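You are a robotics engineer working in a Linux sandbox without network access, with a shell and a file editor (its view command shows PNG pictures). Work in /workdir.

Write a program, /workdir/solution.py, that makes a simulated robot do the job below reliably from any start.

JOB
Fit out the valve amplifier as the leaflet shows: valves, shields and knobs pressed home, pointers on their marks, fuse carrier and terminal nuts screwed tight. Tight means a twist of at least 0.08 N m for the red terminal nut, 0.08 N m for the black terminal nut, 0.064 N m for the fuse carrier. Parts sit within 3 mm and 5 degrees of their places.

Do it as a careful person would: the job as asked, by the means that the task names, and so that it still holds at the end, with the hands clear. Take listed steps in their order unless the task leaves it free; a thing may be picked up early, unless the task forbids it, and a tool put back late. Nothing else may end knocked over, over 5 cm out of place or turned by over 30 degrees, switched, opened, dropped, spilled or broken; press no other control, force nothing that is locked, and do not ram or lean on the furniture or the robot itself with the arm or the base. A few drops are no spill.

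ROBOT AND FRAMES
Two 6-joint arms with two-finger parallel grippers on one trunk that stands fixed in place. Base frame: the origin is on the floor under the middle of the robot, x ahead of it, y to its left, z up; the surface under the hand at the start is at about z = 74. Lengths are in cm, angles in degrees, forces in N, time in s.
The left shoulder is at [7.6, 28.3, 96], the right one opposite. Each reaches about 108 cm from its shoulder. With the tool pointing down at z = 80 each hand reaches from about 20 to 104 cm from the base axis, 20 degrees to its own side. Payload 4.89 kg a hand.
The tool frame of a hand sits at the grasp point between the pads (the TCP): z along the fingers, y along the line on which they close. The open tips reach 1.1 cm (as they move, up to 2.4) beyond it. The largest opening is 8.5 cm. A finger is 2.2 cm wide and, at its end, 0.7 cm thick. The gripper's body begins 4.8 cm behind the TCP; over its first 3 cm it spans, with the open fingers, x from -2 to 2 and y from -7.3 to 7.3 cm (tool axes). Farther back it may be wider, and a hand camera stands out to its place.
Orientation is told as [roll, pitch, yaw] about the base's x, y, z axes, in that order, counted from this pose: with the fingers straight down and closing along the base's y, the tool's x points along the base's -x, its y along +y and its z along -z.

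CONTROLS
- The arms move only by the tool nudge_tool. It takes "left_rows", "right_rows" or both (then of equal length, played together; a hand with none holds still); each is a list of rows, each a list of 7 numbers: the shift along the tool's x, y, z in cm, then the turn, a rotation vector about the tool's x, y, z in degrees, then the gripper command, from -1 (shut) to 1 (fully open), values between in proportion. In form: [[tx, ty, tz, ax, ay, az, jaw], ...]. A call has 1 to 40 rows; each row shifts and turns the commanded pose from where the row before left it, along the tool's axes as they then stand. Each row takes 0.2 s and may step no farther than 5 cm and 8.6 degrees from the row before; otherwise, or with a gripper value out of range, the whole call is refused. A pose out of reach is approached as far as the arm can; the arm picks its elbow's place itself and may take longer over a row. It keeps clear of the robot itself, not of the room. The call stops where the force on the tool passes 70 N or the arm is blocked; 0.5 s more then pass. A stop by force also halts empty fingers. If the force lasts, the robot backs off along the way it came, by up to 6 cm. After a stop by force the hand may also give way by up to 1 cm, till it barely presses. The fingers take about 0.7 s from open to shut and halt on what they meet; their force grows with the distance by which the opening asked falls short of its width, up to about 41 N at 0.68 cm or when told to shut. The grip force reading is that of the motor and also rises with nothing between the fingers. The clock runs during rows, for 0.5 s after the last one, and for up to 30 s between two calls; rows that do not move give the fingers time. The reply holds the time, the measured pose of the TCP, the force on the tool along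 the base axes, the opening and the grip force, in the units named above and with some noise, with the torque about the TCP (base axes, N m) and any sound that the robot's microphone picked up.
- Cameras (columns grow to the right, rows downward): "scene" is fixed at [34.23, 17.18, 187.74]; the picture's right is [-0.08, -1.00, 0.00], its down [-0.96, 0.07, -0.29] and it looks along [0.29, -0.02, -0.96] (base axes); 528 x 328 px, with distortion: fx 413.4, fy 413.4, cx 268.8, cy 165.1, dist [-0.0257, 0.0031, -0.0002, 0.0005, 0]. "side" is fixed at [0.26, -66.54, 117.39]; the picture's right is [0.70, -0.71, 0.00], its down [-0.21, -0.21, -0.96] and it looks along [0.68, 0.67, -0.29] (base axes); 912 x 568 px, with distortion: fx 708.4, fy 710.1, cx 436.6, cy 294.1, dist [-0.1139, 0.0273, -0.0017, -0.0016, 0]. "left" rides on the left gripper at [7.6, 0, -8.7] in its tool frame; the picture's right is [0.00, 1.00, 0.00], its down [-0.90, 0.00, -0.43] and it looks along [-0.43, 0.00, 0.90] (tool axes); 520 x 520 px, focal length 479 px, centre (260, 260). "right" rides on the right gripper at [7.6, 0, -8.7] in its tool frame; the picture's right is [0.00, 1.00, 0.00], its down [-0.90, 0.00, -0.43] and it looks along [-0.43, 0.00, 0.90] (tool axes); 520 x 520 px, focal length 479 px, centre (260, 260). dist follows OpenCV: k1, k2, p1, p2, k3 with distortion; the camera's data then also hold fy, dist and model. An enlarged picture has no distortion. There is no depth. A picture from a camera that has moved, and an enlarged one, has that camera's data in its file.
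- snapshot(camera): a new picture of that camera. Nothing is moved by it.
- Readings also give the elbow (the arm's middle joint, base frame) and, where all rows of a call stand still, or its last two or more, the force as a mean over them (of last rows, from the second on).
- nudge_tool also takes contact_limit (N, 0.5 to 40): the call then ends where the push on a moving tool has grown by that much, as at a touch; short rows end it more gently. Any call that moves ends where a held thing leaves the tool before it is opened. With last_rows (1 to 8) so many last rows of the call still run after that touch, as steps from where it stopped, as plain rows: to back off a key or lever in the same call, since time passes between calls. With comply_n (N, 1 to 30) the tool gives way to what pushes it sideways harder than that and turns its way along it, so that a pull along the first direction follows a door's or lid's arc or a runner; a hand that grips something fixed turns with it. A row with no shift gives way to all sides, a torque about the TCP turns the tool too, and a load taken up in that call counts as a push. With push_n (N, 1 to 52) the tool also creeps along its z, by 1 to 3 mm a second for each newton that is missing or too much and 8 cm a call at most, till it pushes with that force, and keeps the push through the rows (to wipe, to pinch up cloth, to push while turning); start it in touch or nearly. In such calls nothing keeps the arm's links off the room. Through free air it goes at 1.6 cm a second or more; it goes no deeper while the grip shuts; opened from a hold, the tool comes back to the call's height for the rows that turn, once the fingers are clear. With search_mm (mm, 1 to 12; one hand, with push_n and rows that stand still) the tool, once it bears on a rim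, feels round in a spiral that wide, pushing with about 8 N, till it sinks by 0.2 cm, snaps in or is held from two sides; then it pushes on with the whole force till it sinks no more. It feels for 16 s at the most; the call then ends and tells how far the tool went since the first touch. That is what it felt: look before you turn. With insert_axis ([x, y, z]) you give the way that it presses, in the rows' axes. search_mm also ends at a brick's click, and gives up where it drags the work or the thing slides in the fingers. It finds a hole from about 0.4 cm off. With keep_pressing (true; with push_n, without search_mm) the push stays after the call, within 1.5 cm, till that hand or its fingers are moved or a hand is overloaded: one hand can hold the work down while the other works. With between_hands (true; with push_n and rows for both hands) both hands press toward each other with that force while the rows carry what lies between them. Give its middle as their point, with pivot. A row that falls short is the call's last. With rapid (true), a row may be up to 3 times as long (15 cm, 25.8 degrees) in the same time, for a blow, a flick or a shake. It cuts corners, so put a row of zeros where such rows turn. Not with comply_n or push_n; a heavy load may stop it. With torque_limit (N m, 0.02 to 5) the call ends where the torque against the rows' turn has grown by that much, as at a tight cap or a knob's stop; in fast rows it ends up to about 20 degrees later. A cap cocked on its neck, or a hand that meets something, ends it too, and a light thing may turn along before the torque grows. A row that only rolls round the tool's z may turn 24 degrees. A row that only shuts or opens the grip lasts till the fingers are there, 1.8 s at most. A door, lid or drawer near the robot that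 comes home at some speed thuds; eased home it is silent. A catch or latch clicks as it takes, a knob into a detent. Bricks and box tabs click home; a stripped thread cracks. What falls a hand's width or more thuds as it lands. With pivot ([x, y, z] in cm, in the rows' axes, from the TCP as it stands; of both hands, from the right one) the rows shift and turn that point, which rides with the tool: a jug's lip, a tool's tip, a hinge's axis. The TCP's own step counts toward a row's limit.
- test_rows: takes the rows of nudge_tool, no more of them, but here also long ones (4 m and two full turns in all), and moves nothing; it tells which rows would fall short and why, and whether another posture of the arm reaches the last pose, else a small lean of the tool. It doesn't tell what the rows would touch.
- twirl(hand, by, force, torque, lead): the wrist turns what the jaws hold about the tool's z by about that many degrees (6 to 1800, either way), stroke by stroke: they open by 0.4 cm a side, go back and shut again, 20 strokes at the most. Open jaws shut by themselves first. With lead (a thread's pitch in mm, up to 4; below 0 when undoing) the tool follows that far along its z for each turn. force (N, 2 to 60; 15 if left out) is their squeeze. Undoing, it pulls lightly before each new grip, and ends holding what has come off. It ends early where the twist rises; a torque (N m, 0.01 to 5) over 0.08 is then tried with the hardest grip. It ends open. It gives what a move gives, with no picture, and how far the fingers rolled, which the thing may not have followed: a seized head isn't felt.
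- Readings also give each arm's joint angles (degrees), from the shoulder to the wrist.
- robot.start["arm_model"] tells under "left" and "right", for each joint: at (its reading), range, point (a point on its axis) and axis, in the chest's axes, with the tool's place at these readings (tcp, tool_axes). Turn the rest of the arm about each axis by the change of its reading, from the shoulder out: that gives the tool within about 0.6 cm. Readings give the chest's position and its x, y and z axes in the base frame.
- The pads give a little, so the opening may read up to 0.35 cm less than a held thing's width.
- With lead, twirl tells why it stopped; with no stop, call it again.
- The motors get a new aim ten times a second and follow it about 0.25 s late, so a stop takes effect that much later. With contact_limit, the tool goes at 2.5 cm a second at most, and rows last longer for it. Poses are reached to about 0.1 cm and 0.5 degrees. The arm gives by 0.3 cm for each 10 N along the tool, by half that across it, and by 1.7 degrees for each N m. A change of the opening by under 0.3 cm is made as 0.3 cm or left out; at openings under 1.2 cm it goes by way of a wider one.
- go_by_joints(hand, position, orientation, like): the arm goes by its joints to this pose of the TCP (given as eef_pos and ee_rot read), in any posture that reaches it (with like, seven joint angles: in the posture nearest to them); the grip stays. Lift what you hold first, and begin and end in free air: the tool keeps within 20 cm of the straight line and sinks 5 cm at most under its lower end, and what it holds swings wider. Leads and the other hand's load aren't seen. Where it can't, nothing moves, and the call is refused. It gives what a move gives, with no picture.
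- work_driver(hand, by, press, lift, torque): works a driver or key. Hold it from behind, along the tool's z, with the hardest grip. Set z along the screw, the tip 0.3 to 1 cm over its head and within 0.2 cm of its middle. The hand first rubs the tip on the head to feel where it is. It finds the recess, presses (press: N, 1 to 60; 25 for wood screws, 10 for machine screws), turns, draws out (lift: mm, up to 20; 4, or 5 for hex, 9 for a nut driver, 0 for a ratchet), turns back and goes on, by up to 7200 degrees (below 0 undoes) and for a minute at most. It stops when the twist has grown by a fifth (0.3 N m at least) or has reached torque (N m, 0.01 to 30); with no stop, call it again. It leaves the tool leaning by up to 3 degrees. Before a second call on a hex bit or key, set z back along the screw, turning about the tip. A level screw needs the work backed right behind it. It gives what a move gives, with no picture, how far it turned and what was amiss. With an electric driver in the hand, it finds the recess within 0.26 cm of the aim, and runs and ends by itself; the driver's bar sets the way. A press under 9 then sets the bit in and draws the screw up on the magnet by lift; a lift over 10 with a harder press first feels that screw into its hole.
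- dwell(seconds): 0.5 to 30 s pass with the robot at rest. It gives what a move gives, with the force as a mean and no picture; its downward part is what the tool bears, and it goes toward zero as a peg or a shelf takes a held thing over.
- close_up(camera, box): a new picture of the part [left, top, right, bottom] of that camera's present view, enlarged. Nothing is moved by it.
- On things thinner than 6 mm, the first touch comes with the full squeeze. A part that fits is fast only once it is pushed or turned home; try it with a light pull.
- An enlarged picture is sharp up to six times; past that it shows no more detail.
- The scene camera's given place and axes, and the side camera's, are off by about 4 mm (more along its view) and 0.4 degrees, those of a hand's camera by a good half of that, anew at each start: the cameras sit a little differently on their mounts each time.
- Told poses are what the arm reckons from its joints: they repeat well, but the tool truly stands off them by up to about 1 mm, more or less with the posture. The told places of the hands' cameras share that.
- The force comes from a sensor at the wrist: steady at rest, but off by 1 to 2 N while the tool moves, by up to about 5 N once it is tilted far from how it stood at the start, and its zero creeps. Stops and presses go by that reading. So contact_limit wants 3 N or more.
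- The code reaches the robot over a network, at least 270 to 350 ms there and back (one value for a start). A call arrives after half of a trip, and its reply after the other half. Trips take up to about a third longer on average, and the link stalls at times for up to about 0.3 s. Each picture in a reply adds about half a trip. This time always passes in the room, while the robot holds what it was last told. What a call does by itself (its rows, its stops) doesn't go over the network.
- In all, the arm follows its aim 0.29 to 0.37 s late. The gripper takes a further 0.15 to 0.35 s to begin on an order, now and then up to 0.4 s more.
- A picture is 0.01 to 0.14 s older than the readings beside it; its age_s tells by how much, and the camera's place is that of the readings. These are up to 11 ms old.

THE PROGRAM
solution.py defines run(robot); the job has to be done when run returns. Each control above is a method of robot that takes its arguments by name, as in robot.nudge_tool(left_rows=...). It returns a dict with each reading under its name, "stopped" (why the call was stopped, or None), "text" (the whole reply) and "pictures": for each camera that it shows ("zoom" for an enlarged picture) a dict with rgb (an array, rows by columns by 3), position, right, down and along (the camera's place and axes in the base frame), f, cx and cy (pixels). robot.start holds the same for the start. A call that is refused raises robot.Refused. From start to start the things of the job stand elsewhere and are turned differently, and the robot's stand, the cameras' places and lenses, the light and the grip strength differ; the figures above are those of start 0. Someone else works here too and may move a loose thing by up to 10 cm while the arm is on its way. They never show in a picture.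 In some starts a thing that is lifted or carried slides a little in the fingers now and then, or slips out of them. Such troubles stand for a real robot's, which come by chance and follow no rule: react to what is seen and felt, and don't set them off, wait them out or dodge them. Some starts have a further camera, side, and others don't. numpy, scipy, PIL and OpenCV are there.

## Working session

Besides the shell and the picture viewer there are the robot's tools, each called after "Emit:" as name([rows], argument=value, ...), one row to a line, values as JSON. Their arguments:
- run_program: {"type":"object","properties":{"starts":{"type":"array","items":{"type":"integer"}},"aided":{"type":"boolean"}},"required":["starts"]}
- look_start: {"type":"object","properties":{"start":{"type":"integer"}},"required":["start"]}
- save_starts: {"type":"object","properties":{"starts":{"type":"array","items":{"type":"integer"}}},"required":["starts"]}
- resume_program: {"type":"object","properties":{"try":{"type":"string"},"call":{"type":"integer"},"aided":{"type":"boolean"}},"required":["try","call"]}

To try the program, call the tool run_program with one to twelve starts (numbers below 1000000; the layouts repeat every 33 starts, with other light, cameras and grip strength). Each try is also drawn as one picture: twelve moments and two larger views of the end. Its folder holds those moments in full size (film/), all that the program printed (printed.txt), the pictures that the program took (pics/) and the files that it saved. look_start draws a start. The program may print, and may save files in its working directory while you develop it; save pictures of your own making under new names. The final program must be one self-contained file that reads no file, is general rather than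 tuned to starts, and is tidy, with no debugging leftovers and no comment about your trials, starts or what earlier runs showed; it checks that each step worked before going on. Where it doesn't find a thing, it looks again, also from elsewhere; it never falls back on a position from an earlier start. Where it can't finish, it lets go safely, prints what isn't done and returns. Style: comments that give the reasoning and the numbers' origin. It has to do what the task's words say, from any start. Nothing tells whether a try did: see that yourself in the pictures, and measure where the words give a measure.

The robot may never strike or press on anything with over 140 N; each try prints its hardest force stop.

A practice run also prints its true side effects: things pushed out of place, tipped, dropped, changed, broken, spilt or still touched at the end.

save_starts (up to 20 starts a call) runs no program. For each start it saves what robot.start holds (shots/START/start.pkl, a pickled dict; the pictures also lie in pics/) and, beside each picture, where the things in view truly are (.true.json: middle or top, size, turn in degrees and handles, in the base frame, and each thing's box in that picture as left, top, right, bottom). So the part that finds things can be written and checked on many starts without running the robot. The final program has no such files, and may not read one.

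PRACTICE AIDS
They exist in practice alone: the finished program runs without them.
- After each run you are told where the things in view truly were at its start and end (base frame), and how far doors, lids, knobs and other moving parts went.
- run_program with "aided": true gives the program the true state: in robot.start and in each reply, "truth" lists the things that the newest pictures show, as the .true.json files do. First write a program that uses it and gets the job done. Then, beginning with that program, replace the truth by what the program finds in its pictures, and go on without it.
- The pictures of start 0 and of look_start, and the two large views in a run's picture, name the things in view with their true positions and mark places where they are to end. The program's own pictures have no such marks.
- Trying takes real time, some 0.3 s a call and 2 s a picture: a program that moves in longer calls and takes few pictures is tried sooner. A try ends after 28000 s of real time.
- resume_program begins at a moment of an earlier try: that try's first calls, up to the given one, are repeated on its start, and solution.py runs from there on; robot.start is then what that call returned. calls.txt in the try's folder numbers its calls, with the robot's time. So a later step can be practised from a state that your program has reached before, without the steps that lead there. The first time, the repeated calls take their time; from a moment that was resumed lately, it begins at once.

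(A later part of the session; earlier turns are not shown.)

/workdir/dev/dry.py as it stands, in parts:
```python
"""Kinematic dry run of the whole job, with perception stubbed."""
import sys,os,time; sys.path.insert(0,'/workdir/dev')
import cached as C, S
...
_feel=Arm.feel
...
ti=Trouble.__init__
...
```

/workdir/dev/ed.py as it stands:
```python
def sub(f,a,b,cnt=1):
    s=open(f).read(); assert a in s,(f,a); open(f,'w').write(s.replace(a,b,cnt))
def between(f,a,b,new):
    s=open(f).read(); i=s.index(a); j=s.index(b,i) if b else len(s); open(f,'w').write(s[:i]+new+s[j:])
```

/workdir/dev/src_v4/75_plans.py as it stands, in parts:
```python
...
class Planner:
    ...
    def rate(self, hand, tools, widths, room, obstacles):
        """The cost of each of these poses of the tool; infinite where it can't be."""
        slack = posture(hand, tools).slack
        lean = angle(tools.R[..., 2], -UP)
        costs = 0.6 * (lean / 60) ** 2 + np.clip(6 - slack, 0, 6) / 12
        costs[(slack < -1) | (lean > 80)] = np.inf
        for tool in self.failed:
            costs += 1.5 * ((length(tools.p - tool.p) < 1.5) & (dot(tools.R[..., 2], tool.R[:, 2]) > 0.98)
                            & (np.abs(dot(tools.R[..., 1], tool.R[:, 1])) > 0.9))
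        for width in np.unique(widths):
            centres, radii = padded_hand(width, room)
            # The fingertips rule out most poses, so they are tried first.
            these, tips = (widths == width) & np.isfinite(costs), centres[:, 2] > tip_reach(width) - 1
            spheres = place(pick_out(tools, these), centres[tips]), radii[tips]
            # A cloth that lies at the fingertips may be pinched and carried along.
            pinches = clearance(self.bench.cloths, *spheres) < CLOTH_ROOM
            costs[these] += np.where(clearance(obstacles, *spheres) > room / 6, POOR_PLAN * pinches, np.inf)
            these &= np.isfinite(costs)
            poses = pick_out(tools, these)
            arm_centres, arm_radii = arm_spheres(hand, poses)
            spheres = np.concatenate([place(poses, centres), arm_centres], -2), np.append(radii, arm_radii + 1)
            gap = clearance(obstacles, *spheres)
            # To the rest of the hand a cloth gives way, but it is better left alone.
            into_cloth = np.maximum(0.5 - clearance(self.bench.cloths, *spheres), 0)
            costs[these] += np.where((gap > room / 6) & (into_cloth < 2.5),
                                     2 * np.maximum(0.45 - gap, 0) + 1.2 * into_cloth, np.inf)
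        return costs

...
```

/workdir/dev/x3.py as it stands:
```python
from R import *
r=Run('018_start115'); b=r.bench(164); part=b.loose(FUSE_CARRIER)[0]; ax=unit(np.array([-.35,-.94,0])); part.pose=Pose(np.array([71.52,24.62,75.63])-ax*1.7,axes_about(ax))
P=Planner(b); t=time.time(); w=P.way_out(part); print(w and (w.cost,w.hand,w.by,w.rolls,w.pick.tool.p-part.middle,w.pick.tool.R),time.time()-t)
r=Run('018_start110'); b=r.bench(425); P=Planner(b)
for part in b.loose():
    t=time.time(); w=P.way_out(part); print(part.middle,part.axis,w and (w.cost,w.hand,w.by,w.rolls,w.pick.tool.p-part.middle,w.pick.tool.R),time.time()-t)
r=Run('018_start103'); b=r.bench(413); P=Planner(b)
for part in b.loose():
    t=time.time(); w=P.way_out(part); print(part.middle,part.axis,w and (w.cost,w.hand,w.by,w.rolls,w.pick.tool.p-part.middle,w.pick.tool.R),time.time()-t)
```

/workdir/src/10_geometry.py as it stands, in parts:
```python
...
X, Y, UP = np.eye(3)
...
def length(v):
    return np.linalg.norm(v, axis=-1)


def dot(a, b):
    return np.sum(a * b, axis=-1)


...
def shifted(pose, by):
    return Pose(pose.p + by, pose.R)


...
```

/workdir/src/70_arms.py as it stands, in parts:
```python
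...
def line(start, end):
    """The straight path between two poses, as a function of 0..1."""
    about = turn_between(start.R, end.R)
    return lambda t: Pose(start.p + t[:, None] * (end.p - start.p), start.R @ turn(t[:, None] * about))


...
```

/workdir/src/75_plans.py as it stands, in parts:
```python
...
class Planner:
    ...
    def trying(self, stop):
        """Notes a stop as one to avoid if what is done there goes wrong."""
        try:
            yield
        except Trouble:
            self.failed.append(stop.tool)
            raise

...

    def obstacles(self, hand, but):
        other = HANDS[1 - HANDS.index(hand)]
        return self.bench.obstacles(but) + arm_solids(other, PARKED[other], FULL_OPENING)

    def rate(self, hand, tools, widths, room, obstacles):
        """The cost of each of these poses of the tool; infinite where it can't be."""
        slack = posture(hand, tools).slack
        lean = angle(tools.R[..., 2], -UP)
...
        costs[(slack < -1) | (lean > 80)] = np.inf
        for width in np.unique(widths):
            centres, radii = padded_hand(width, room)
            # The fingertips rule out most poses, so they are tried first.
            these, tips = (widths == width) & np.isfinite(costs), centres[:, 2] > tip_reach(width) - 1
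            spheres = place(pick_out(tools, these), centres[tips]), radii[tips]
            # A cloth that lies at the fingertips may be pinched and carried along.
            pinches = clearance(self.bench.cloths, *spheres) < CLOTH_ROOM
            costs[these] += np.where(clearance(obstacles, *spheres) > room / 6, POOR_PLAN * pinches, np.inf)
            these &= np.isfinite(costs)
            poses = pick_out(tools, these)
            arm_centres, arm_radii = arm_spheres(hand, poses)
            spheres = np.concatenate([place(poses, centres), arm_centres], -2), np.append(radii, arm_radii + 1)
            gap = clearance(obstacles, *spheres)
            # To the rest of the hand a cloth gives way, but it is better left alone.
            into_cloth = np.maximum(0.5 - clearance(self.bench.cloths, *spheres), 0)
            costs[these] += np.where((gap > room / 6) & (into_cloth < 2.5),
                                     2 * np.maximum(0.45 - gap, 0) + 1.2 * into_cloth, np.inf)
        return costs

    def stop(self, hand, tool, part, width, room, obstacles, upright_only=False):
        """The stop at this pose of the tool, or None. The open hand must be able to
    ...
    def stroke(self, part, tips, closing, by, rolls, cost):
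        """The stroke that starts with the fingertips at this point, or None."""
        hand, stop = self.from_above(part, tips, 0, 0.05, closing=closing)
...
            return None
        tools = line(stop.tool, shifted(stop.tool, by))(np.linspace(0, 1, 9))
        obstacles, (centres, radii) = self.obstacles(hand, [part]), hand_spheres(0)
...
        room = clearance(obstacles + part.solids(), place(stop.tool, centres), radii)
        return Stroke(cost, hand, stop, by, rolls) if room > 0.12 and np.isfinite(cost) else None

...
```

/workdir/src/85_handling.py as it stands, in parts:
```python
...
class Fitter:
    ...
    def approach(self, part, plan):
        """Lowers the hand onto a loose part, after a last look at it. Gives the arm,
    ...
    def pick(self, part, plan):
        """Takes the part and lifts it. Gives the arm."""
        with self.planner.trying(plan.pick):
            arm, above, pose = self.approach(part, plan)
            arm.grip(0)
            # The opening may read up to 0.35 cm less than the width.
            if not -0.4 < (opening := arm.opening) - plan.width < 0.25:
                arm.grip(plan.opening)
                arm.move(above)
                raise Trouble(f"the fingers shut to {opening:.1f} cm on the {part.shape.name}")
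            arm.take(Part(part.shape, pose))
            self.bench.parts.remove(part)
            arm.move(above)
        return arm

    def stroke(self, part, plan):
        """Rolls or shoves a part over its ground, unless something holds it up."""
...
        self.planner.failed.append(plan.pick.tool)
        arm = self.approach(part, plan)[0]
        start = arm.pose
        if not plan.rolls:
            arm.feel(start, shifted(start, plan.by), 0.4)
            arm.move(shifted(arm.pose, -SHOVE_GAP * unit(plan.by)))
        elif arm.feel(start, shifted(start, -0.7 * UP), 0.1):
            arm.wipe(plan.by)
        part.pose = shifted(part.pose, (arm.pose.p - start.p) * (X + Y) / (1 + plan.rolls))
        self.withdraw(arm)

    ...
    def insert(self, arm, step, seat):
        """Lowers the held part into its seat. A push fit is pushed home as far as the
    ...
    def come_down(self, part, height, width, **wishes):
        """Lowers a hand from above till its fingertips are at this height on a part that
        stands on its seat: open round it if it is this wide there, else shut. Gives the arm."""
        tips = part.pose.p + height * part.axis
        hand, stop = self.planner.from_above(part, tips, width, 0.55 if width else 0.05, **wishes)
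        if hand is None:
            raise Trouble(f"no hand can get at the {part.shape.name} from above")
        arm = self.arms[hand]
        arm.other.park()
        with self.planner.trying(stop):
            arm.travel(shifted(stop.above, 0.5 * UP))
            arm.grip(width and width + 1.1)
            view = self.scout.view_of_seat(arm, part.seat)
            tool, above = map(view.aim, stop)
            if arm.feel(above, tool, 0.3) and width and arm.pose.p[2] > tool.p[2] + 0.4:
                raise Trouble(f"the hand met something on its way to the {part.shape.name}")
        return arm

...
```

View /workdir/view/a.png

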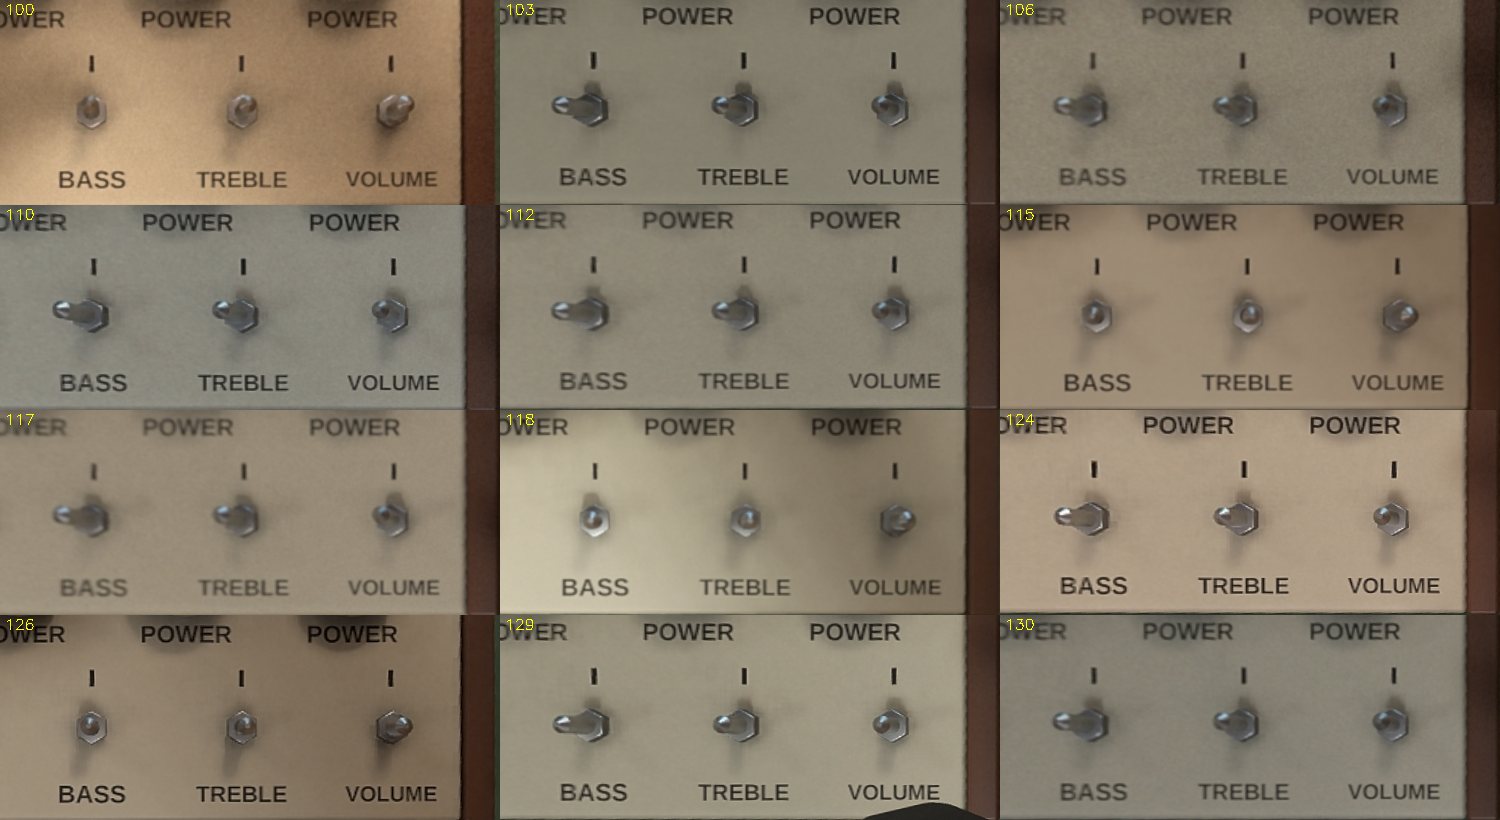

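```bash
cd /workdir; cat > /tmp/e6.py <<'E'
import sys; sys.path.insert(0,'/workdir/dev')
from ed import *
P='src/75_plans.py'; H='src/85_handling.py'
sub(P,'''        costs = 0.6 * (lean / 60) ** 2 + np.clip(6 - slack, 0, 6) / 12
''','''        costs = 0.6 * (lean / 60) ** 2 + np.clip(6 - slack, 0, 6) / 12 + 1.5 * self.failures(tools)
''')
between(P,'        for tool in self.failed:\n','        for width in np.unique','')
sub(P,'''    def obstacles(self, hand, but):''','''    def failures(self, tools):
        """For each pose of the tool, how often something has failed in one much like it."""
        return sum((length(tools.p - tool.p) < 1.5) & (dot(tools.R[..., 2], tool.R[:, 2]) > 0.98)
                   & (np.abs(dot(tools.R[..., 1], tool.R[:, 1])) > 0.9) for tool in self.failed)

    def obstacles(self, hand, but):''')
sub(P,'''        if hand is None:
            return None
        tools = line(stop.tool''','''        if hand is None or self.failures(stop.tool) > 1:
            return None
        tools = line(stop.tool''')
sub(P,'''        cost += self.rate(hand, tools, np.zeros(9), 0.05, obstacles).mean() / 4
''','''        cost += self.rate(hand, tools, np.zeros(9), 0.05, obstacles).mean() / 4 + self.failures(stop.tool)
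''')
sub(H,'''        with self.planner.trying(plan.pick):
            arm = self.approach(part, plan)[0]
        start = arm.pose
''','''        # Should the like be called for again, then this one has not done it.
        self.planner.failed.append(plan.pick.tool)
        arm = self.approach(part, plan)[0]
        start = arm.pose
''')
sub('dev/dry.py',"Arm.feel=lambda s,a,b,step:_feel(s,a,shifted(b,.6*UP) if sys._getframe(1).f_code.co_name=='insert' else b,step)",
 "Arm.feel=lambda s,a,b,step:_feel(s,a,shifted(b,.6*UP) if sys._getframe(1).f_code.co_name=='insert' else b,step) or step==0.1")
E
python /tmp/e6.py; sed -n '/def failures/,/for width in/p' src/75_plans.py; cd dev; V=1 timeout 500 python dry.py 4 | tail -8; python x3.py
```

```text
    def failures(self, tools):
        """For each pose of the tool, how often something has failed in one much like it."""
        return sum((length(tools.p - tool.p) < 1.5) & (dot(tools.R[..., 2], tool.R[:, 2]) > 0.98)
                   & (np.abs(dot(tools.R[..., 1], tool.R[:, 1])) > 0.9) for tool in self.failed)

    def obstacles(self, hand, but):
        other = HANDS[1 - HANDS.index(hand)]
        return self.bench.obstacles(but) + arm_solids(other, PARKED[other], FULL_OPENING)

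    def rate(self, hand, tools, widths, room, obstacles):
        """The cost of each of these poses of the tool; infinite where it can't be."""
        slack = posture(hand, tools).slack
        lean = angle(tools.R[..., 2], -UP)
        costs = 0.6 * (lean / 60) ** 2 + np.clip(6 - slack, 0, 6) / 12 + 1.5 * self.failures(tools)
        costs[(slack < -1) | (lean > 80)] = np.inf
        for width in np.unique(widths):
  pick valve shield [-14.02  30.76   2.29] [-0.98 -0.2   0.  ] right 1.1 2.77
  pick valve shield [ 10.79 -37.1    2.29] [ 0.84 -0.54  0.  ] right 1.1 2.77
  pick rectifier valve [16.98 27.81  1.99] [-0.23  0.97  0.05] left 1.6 3.26
  pick power valve [13.66 41.9   1.69] [-0.32  0.95 -0.03] left 1.1 2.9
  pick power valve [ 0.86 39.28  2.49] [ 0.2  -0.98 -0.03] left 1.3 3.26
  pick power valve [ 13.68 -31.6    2.09] [-0.47  0.88  0.09] right 1.1 2.9
  pick power valve [ -8.02 -44.53   1.69] [ 1.    0.01 -0.03] right 2.6 3.26
4 left 0 robot time 1357.0 cpu 26
(np.float64(2.5633064946769557), 'left', array([-0.75,  0.28,  0.  ]), True, array([-0.73, -0.8 ,  3.62]), array([[-0.97,  0.26,  0.  ],
       [ 0.26,  0.97,  0.  ],
       [ 0.  ,  0.  , -1.  ]])) 8.21403694152832
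[ 83.62 -58.06  75.76] [ 0.99 -0.16  0.03] (np.float64(1.9438811781566836), 'right', array([0.5 , 3.16, 0.  ]), True, array([-2.76, -0.37,  4.28]), array([[ 0.26,  0.97,  0.  ],
       [ 0.97, -0.26,  0.  ],
       [ 0.  ,  0.  , -1.  ]])) 8.250269651412964
[ 64.91 -48.24  75.56] [ 1.    0.01 -0.03] (np.float64(2.2169993191186412), 'right', array([0. , 3.2, 0. ]), True, array([-2.67, -0.82,  4.44]), array([[-0.,  1.,  0.],
       [ 1.,  0.,  0.],
       [ 0.,  0., -1.]])) 15.42134141921997
```

```bash
cd /workdir && ls && ls src dev && wc -l src/* && cat dev/build.py && cat src/10_geometry.py src/20_robot.py
```

```text
dev
pics
runs
shots
solution.py
src
start0
view
dev:
D.py
R.py
S.py
ba.py
ba2.pkl
ba2.py
ba3.py
ba4.py
bare.py
build.py
c1.py
c2.py
cache
cached.py
cal005.pkl
chain.py
cl2.py
cl3.py
cloth.py
cmd.py
col.pkl
drift.py
dry.py
e1.py
e10.py
e2.py
e3.py
e4.py
e5.py
e6.py
e7.py
e7data.py
e8.py
e9.py
ed.py
fake.py
felt.py
fi.py
g.py
ih.py
ih2.py
ins.py
io_.py
kin.py
lab.py
labels.pkl
lib0.py
lib1.py
log.py
m.py
mk7.py
mont.py
moved.py
moved2.py
n.py
o1.py
o10.py
o11.py
o12.py
o13.py
o2.py
o3.py
o4.py
o5.py
o6.py
o7.py
o8.py
o9.py
obs.py
off.py
onlyroll.py
opt.py
p1.py
p2.py
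pr.py
q1.py
q2.py
q3.py
q4.py
q5.py
r1.py
r2.py
r3.py
r4.py
r5.py
r6.py
resume.py
scan.py
selfc.py
src_v1
src_v2
src_v3
src_v4
st.py
stuck.py
summ.py
t1.py
t2.py
t3.py
t4.py
t5.py
t6.py
t7.py
t_lean.py
t_rec.py
tilt.py
truth.py
v.py
wo.py
wo2.py
x1.py
x2.py
x3.py
x4.py
x5.py

src:
10_geometry.py
20_robot.py
30_shapes.py
40_bench.py
50_views.py
55_colours.py
60_finding.py
65_parts.py
70_arms.py
75_plans.py
80_looking.py
85_handling.py
90_job.py
   201 src/10_geometry.py
   133 src/20_robot.py
   164 src/30_shapes.py
   193 src/40_bench.py
   173 src/50_views.py
    54 src/55_colours.py
   197 src/60_finding.py
   327 src/65_parts.py
   291 src/70_arms.py
   337 src/75_plans.py
   240 src/80_looking.py
   206 src/85_handling.py
   145 src/90_job.py
  2661 total
"""Concatenate src/*.py (and optional dev footers) into a file."""
import sys,glob
def source(extra=()):
    parts=[open(f).read().strip('\n') for f in sorted(glob.glob('/workdir/src/*.py'))]+[open(f).read() for f in extra]
    return '\n\n\n'.join(parts)+'\n'
if __name__=='__main__':
    open('/workdir/solution.py','w').write(source(sys.argv[1:]))
    compile(open('/workdir/solution.py').read(),'solution.py','exec')
from collections import namedtuple
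from contextlib import contextmanager, suppress
from dataclasses import dataclass, field, replace
from functools import lru_cache
import itertools

import cv2
import numpy as np
from scipy import ndimage
from scipy.spatial.transform import Rotation

# ----------------------------------------------------------------------------
# Geometry (cm and degrees throughout)
# ----------------------------------------------------------------------------

X, Y, UP = np.eye(3)
HANDS = ("left", "right")
SIDE = {"left": 1.0, "right": -1.0}

# A pose is a position p and a matrix R whose columns are the frame's axes.
# Most functions also take stacks of them.
Pose = namedtuple("Pose", "p R")
IDENTITY = Pose(np.zeros(3), np.eye(3))


class Trouble(Exception):
    """A step did not work; the message says what was seen or felt."""


def unit(v):
    v = np.asarray(v, float)
    return v / np.maximum(np.linalg.norm(v, axis=-1, keepdims=True), 1e-12)


def length(v):
    return np.linalg.norm(v, axis=-1)


def dot(a, b):
    return np.sum(a * b, axis=-1)


def turn(rotation_vector):
    return Rotation.from_rotvec(rotation_vector, degrees=True).as_matrix()


def turn_between(Ra, Rb):
    """The rotation vector from axes Ra to axes Rb, along the axes Ra."""
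    return Rotation.from_matrix(np.swapaxes(Ra, -1, -2) @ Rb).as_rotvec(degrees=True)


def angle(a, b):
    return np.degrees(np.arccos(np.clip(dot(unit(a), unit(b)), -1, 1)))


def heading(degrees):
    a = np.radians(degrees)
    return np.stack([np.cos(a), np.sin(a), np.zeros_like(a)], -1)


def bearing(v):
    return np.degrees(np.arctan2(v[..., 1], v[..., 0]))


def wrap(degrees):
    return (degrees + 180) % 360 - 180


def axes_about(z, hint=UP):
    """Axes with this z, and with x as near to the hint as it can be."""
    x = hint - dot(hint, z)[..., None] * z
    spare = X - z[..., :1] * z
    x = unit(np.where(length(x)[..., None] > 1e-3, x, spare))
    return np.stack([x, np.cross(z, x), z], -1)


def tool_axes(roll, pitch, yaw):
    """The tool's axes for an orientation as the robot tells it."""
    lean = Rotation.from_euler("xyz", [roll, pitch, yaw], degrees=True).as_matrix()
    return lean @ np.diag([-1.0, 1.0, -1.0])


def place(pose, points):
    """Points given in a frame (or in each of a stack), in the frame's parent."""
    return pose.p[..., None, :] + points @ np.swapaxes(pose.R, -1, -2)


def compose(a, b):
    return Pose(a.p + (a.R @ b.p[..., None])[..., 0], a.R @ b.R)


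def inverse(a):
    back = np.swapaxes(a.R, -1, -2)
    return Pose(-(back @ a.p[..., None])[..., 0], back)


def shifted(pose, by):
    return Pose(pose.p + by, pose.R)


def swung(pose, axis, about):
    """The pose turned about a point, the shortest way, till its z is this axis."""
    R = turn(angle(pose.R[:, 2], axis) * unit(np.cross(pose.R[:, 2], axis)))
    return Pose(about + R @ (pose.p - about), R @ pose.R)


def pick_out(poses, index):
    return Pose(poses.p[index], poses.R[index])


def stack(poses):
    return Pose(np.array([a.p for a in poses]), np.array([a.R for a in poses]))


@dataclass
class Solid:
    """A box, or a cylinder about its z, with its half sizes."""
    pose: Pose
    half: np.ndarray
    round: bool = False
    material: str = None

    def distance(self, points):
        """Signed distance from the surface."""
        q = np.abs((points - self.pose.p) @ self.pose.R)
        if self.round:
            q = [np.hypot(q[..., 0], q[..., 1]) - self.half[0], q[..., 2] - self.half[2]]
        else:
            q = [q[..., k] - self.half[k] for k in range(3)]
        outside = np.sqrt(sum(np.maximum(a, 0) ** 2 for a in q))
        return outside + np.minimum(np.maximum.reduce(q), 0)

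    def corners(self):
        return place(self.pose, self.half * np.array(list(itertools.product((-1, 1), repeat=3))))

    def entry(self, eye, rays):
        """At what multiple of its length each ray from the eye meets this solid."""
        o = (eye - self.pose.p) @ self.pose.R
        d = rays @ self.pose.R
        d = np.where(np.abs(d) < 1e-9, 1e-9, d)
        a, b = (-self.half - o) / d, (self.half - o) / d
        enter, leave = np.minimum(a, b).max(-1), np.maximum(a, b).min(-1)
        if self.round:
            dd = d[..., 0] ** 2 + d[..., 1] ** 2
            middle = -(d[..., 0] * o[0] + d[..., 1] * o[1]) / dd
            square = middle ** 2 - (o[0] ** 2 + o[1] ** 2 - self.half[0] ** 2) / dd
            half_chord = np.sqrt(np.maximum(square, 0))
            enter = np.maximum(enter, middle - half_chord)
            leave = np.minimum(leave, middle + half_chord)
        return np.where((enter < leave) & (leave > 0), enter, np.inf)


class Heap:
    """A soft thing, given by the 1 cm cubes that it fills."""

    def __init__(self, frame, corner, filled):
        self.frame, self.corner = frame, corner
        self.field = ndimage.distance_transform_edt(~filled) - ndimage.distance_transform_edt(filled)
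        self.field -= 0.5 * np.sign(self.field)
        ends = box(frame, *np.column_stack([corner, corner + filled.shape]))
        self.pose, self.half = ends.pose, ends.half

    def distance(self, points):
        cells = (points - self.frame.p) @ self.frame.R - self.corner
        return ndimage.map_coordinates(self.field, cells.T, order=1, mode="nearest")


def box(frame, xs, ys, zs, material=None):
    low, high = np.array([xs, ys, zs], float).T
    return Solid(Pose(place(frame, (low + high)[None] / 2)[0], frame.R), (high - low) / 2,
                 material=material)


def cylinder(frame, x, y, radius, zs):
    solid = box(frame, (x - radius, x + radius), (y - radius, y + radius), zs)
    return replace(solid, round=True)


def clearance(solids, centres, radii):
    """Per row of spheres, the least gap to any solid (3 cm counts as far)."""
    gap = np.full(centres.shape[:-1], 3.0)
    flat = centres.reshape(-1, 3)
    radii = np.broadcast_to(radii, gap.shape).ravel()
    gap = gap.ravel()
    for solid in solids:
        extent = np.abs(solid.pose.R) @ solid.half + 3.0
        near = np.nonzero(np.abs(flat[:, 2] - solid.pose.p[2]) < extent[2] + radii)[0]
        for k in (0, 1):
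            near = near[np.abs(flat[near, k] - solid.pose.p[k]) < extent[k] + radii[near]]
        if len(near):
            gap[near] = np.minimum(gap[near], solid.distance(flat[near]) - radii[near])
    return gap.reshape(centres.shape[:-1]).min(-1)


def hidden(solids, eye, points):
    behind = np.zeros(points.shape[:-1], bool)
    for solid in solids:
        behind |= solid.entry(eye, points - eye) < 1
    return behind


# ----------------------------------------------------------------------------
# The robot's shape and kinematics
# ----------------------------------------------------------------------------

# Link lengths, read off robot.start["arm_model"] with all joints at zero. The
# right arm is the mirror image of the left.
SHOULDER = np.array([6.0, 42.0, 96.0])
UPPER_ARM, FOREARM, WRIST_SIDE, WRIST_LINK, WRIST_TO_TCP = 42.5, 39.2, 13.4, 10.0, 24.2
# The joints' ranges less a few degrees. The elbow stays bent and the fifth joint
# away from 0 and 180, where the arm is singular.
JOINT_LOW = np.array([-165, -90, 9, -60, 22, -171])
JOINT_HIGH = np.array([165, 107, 158, 267, 158, 171])

FULL_OPENING = 8.5
# The hand camera in the tool frame; its axes are right, down and along.
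CAMERA = Pose(np.array([7.6, 0, -8.7]),
              np.array([[0, -0.9025, -0.4307], [1, 0, 0], [0, -0.4307, 0.9025]]))
PAD_HALF_WIDTH, PAD_LENGTH, PAD_THICKNESS = 1.1, 3.75, 0.7

Posture = namedtuple("Posture", "joints slack elbow wrist_1 wrist_2 across link")


def posture(hand, pose):
    """Inverse kinematics, elbow up. `slack` is the angle left to the nearest
    joint limit: below zero the pose is out of reach."""
    mirror = np.array([1, SIDE[hand], 1])
    x, z = pose.R[..., 0] * mirror, pose.R[..., 2] * mirror
    wrist_2 = pose.p * mirror - WRIST_TO_TCP * z - SHOULDER
    rho = np.maximum(length(wrist_2[..., :2]), WRIST_SIDE + 1e-6)
    swing = bearing(wrist_2) + np.degrees(np.arcsin(WRIST_SIDE / rho))
    out, across = heading(swing), heading(swing + 90)
    link = unit(np.cross(z, across))
    wrist_1 = wrist_2 - WRIST_LINK * link
    r, h = dot(wrist_1, out), wrist_1[..., 2]
    cosine = (r * r + h * h - UPPER_ARM ** 2 - FOREARM ** 2) / (2 * UPPER_ARM * FOREARM)
    bend = np.arccos(np.clip(cosine, -1, 1))
    lift = np.arctan2(r, h) - np.arctan2(FOREARM * np.sin(bend),
                                         UPPER_ARM + FOREARM * np.cos(bend))
    joints = np.degrees(np.stack([
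        -np.radians(swing), lift, bend,
        lift + bend - np.arctan2(-link[..., 2], dot(link, out)),
        np.arccos(np.clip(-dot(z, across), -1, 1)),
        np.arctan2(dot(x, np.cross(z, link)), -dot(x, link))], -1))
    slack = np.minimum(joints - JOINT_LOW, JOINT_HIGH - joints).min(-1)
    # With its broad side to the wrist, the gripper meets that 17 degrees sooner.
    slack = np.minimum(slack, JOINT_HIGH[4] - 17 * np.sin(np.radians(joints[..., 5])) ** 2 - joints[..., 4])
    elbow = UPPER_ARM * (np.sin(lift)[..., None] * out + np.cos(lift)[..., None] * UP)
    return Posture(joints, slack, *[(a + SHOULDER) * mirror for a in (elbow, wrist_1, wrist_2)],
                   across * mirror, link * mirror)


def tool_pose(hand, joints):
    """Forward kinematics, the inverse of `posture`."""
    mirror = np.array([1, SIDE[hand], 1])
    out, across = heading(-joints[..., 0]), heading(90 - joints[..., 0])
    _, lift, bend, q4, q5, q6 = np.radians(np.moveaxis(joints, -1, 0))[..., None]
    link = np.cos(lift + bend - q4) * out - np.sin(lift + bend - q4) * UP
    z = np.sin(q5) * np.cross(across, link) - np.cos(q5) * across
    x = np.sin(q6) * np.cross(z, link) - np.cos(q6) * link
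    p = SHOULDER - WRIST_SIDE * across + WRIST_LINK * link + WRIST_TO_TCP * z
    for reach, lean in ((UPPER_ARM, lift), (FOREARM, lift + bend)):
        p = p + reach * (np.sin(lean) * out + np.cos(lean) * UP)
    x, z = x * mirror, z * mirror
    return Pose(p * mirror, np.stack([x, np.cross(z, x), z], -1))


def arm_spheres(hand, pose):
    """Spheres round the elbow, forearm and wrist housings: centres and radii."""
    a = posture(hand, pose)
    forearm_end = a.wrist_1 + (WRIST_SIDE - 0.7) * a.across
    centres = [a.elbow + k * (forearm_end - a.elbow) for k in np.linspace(0, 1, 6)]
    centres += [a.wrist_1 + 5 * a.across, a.wrist_1, a.wrist_1 - 2 * a.link, a.wrist_2,
                a.wrist_2 - 2 * pose.R[..., 2]]
    return np.stack(centres, -2), np.array([7.5, 5.5, 5, 5, 5, 5.5, 5, 5, 5, 5, 5])


def tip_reach(opening):
    """How far the tips reach beyond the TCP: the fingers swing on 5.7 cm links,
    from 1.1 cm when open to 2.4 cm when nearly shut."""
    sideways = 3.72 - (FULL_OPENING - opening) / 2
    return np.sqrt(5.7 ** 2 - sideways ** 2) - 3.24


def hand_spheres(opening):
    """Spheres that fill the hand, in the tool frame: centres and radii. The
    sizes are the data sheet's, and the rest is taken from a side view."""
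    y, tip = opening / 2, tip_reach(opening)
    finger = [(x, y + t, tip, 0) for x in (-1.05, 1.05) for t in (0, PAD_THICKNESS)]
    finger += [(x, y + 0.35, tip - d, 0.35) for x in (-0.75, 0, 0.75) for d in (0.35, 1.1)]
    finger += [(x, y + 0.35, tip - d, 0.35) for x in (-0.75, 0.75) for d in (1.9, 2.7, 3.4)]
    finger += [(x, y + 0.95, tip - d, 0.38) for x in (-0.55, 0.55) for d in (0.95, 2, 3)]
    for x in (-0.9, 0.9):
        finger += [(x, y + 0.9, tip - 4.5, 0.85), (x, y + 2.0, tip - 4.9, 0.8),
                   (x, y / 2 + 4.0, tip - 6.9, 1.0), (x, y / 4 + 5.3, tip - 9.2, 1.1),
                   (x, y / 2 + 1.1, tip - 6.8, 0.9)]
    body = [(x, side, -6.0, 1.2) for x in (-0.8, 0.8) for side in (-1.2, 1.2)]
    # The gripper's base is 10.5 cm across from 8 cm behind the TCP on.
    body += [(4.35 * np.cos(a), 4.35 * np.sin(a), -8.9, 0.95) for a in np.arange(16) * np.pi / 8]
    body += [(0, 0, -13, 5.3), (0, 0, -17, 4.5), (0, 0, -20, 4.0)]
    body += [(6.2, 0, -11.4, 1.1), (8.1, -0.4, -9.9, 1.75), (8.1, 0.4, -9.9, 1.75)]
    spheres = np.array(finger + [(x, -side, z, r) for x, side, z, r in finger] + body)
    return spheres[:, :3], spheres[:, 3]


def finger_solids(tool, opening):
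    """The fingers as boxes, to tell what they hide from the hand's camera."""
    y, tip = opening / 2, tip_reach(opening)
    solids = []
    for side in (-1, 1):
        for half, near, far, zs in ((1.15, 0.0, 0.75, (tip - 4.0, tip + 0.05)),
                                    (1.05, 0.6, 1.45, (tip - 4.0, tip - 0.5)),
                                    (2.0, -0.1, 3.5, (-9.0, tip - 3.9))):
            solids.append(box(tool, (-half, half), sorted((side * (y + near), side * (y + far))), zs))
    return solids


def rod(start, end, radius):
    frame = Pose(start, axes_about(unit(end - start)))
    return cylinder(frame, 0, 0, radius, (0, length(end - start)))


def arm_solids(hand, pose, opening):
    """One arm and its hand, as obstacles to the other arm and to its view."""
    a = posture(hand, pose)
    forearm_end = a.wrist_1 + WRIST_SIDE * a.across
    z = pose.R[:, 2]
    return [rod(SHOULDER * [1, SIDE[hand], 1], a.elbow, 9.0),
            rod(a.elbow - 7 * unit(forearm_end - a.elbow), forearm_end, 6.5),
            rod(forearm_end + 5 * a.across, a.wrist_1 - 5 * a.across, 5.5),
            rod(a.wrist_1 - 6 * a.link, a.wrist_2 + 5 * a.link, 5.0),
            rod(a.wrist_2 - 6 * z, pose.p - 8 * z, 5.0),
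            box(pose, (-2, 2), (-7, 7), (-9.5, -4.8)),
            box(pose, (2, 10), (-2.2, 2.2), (-12.5, -8))] + finger_solids(pose, opening)
```

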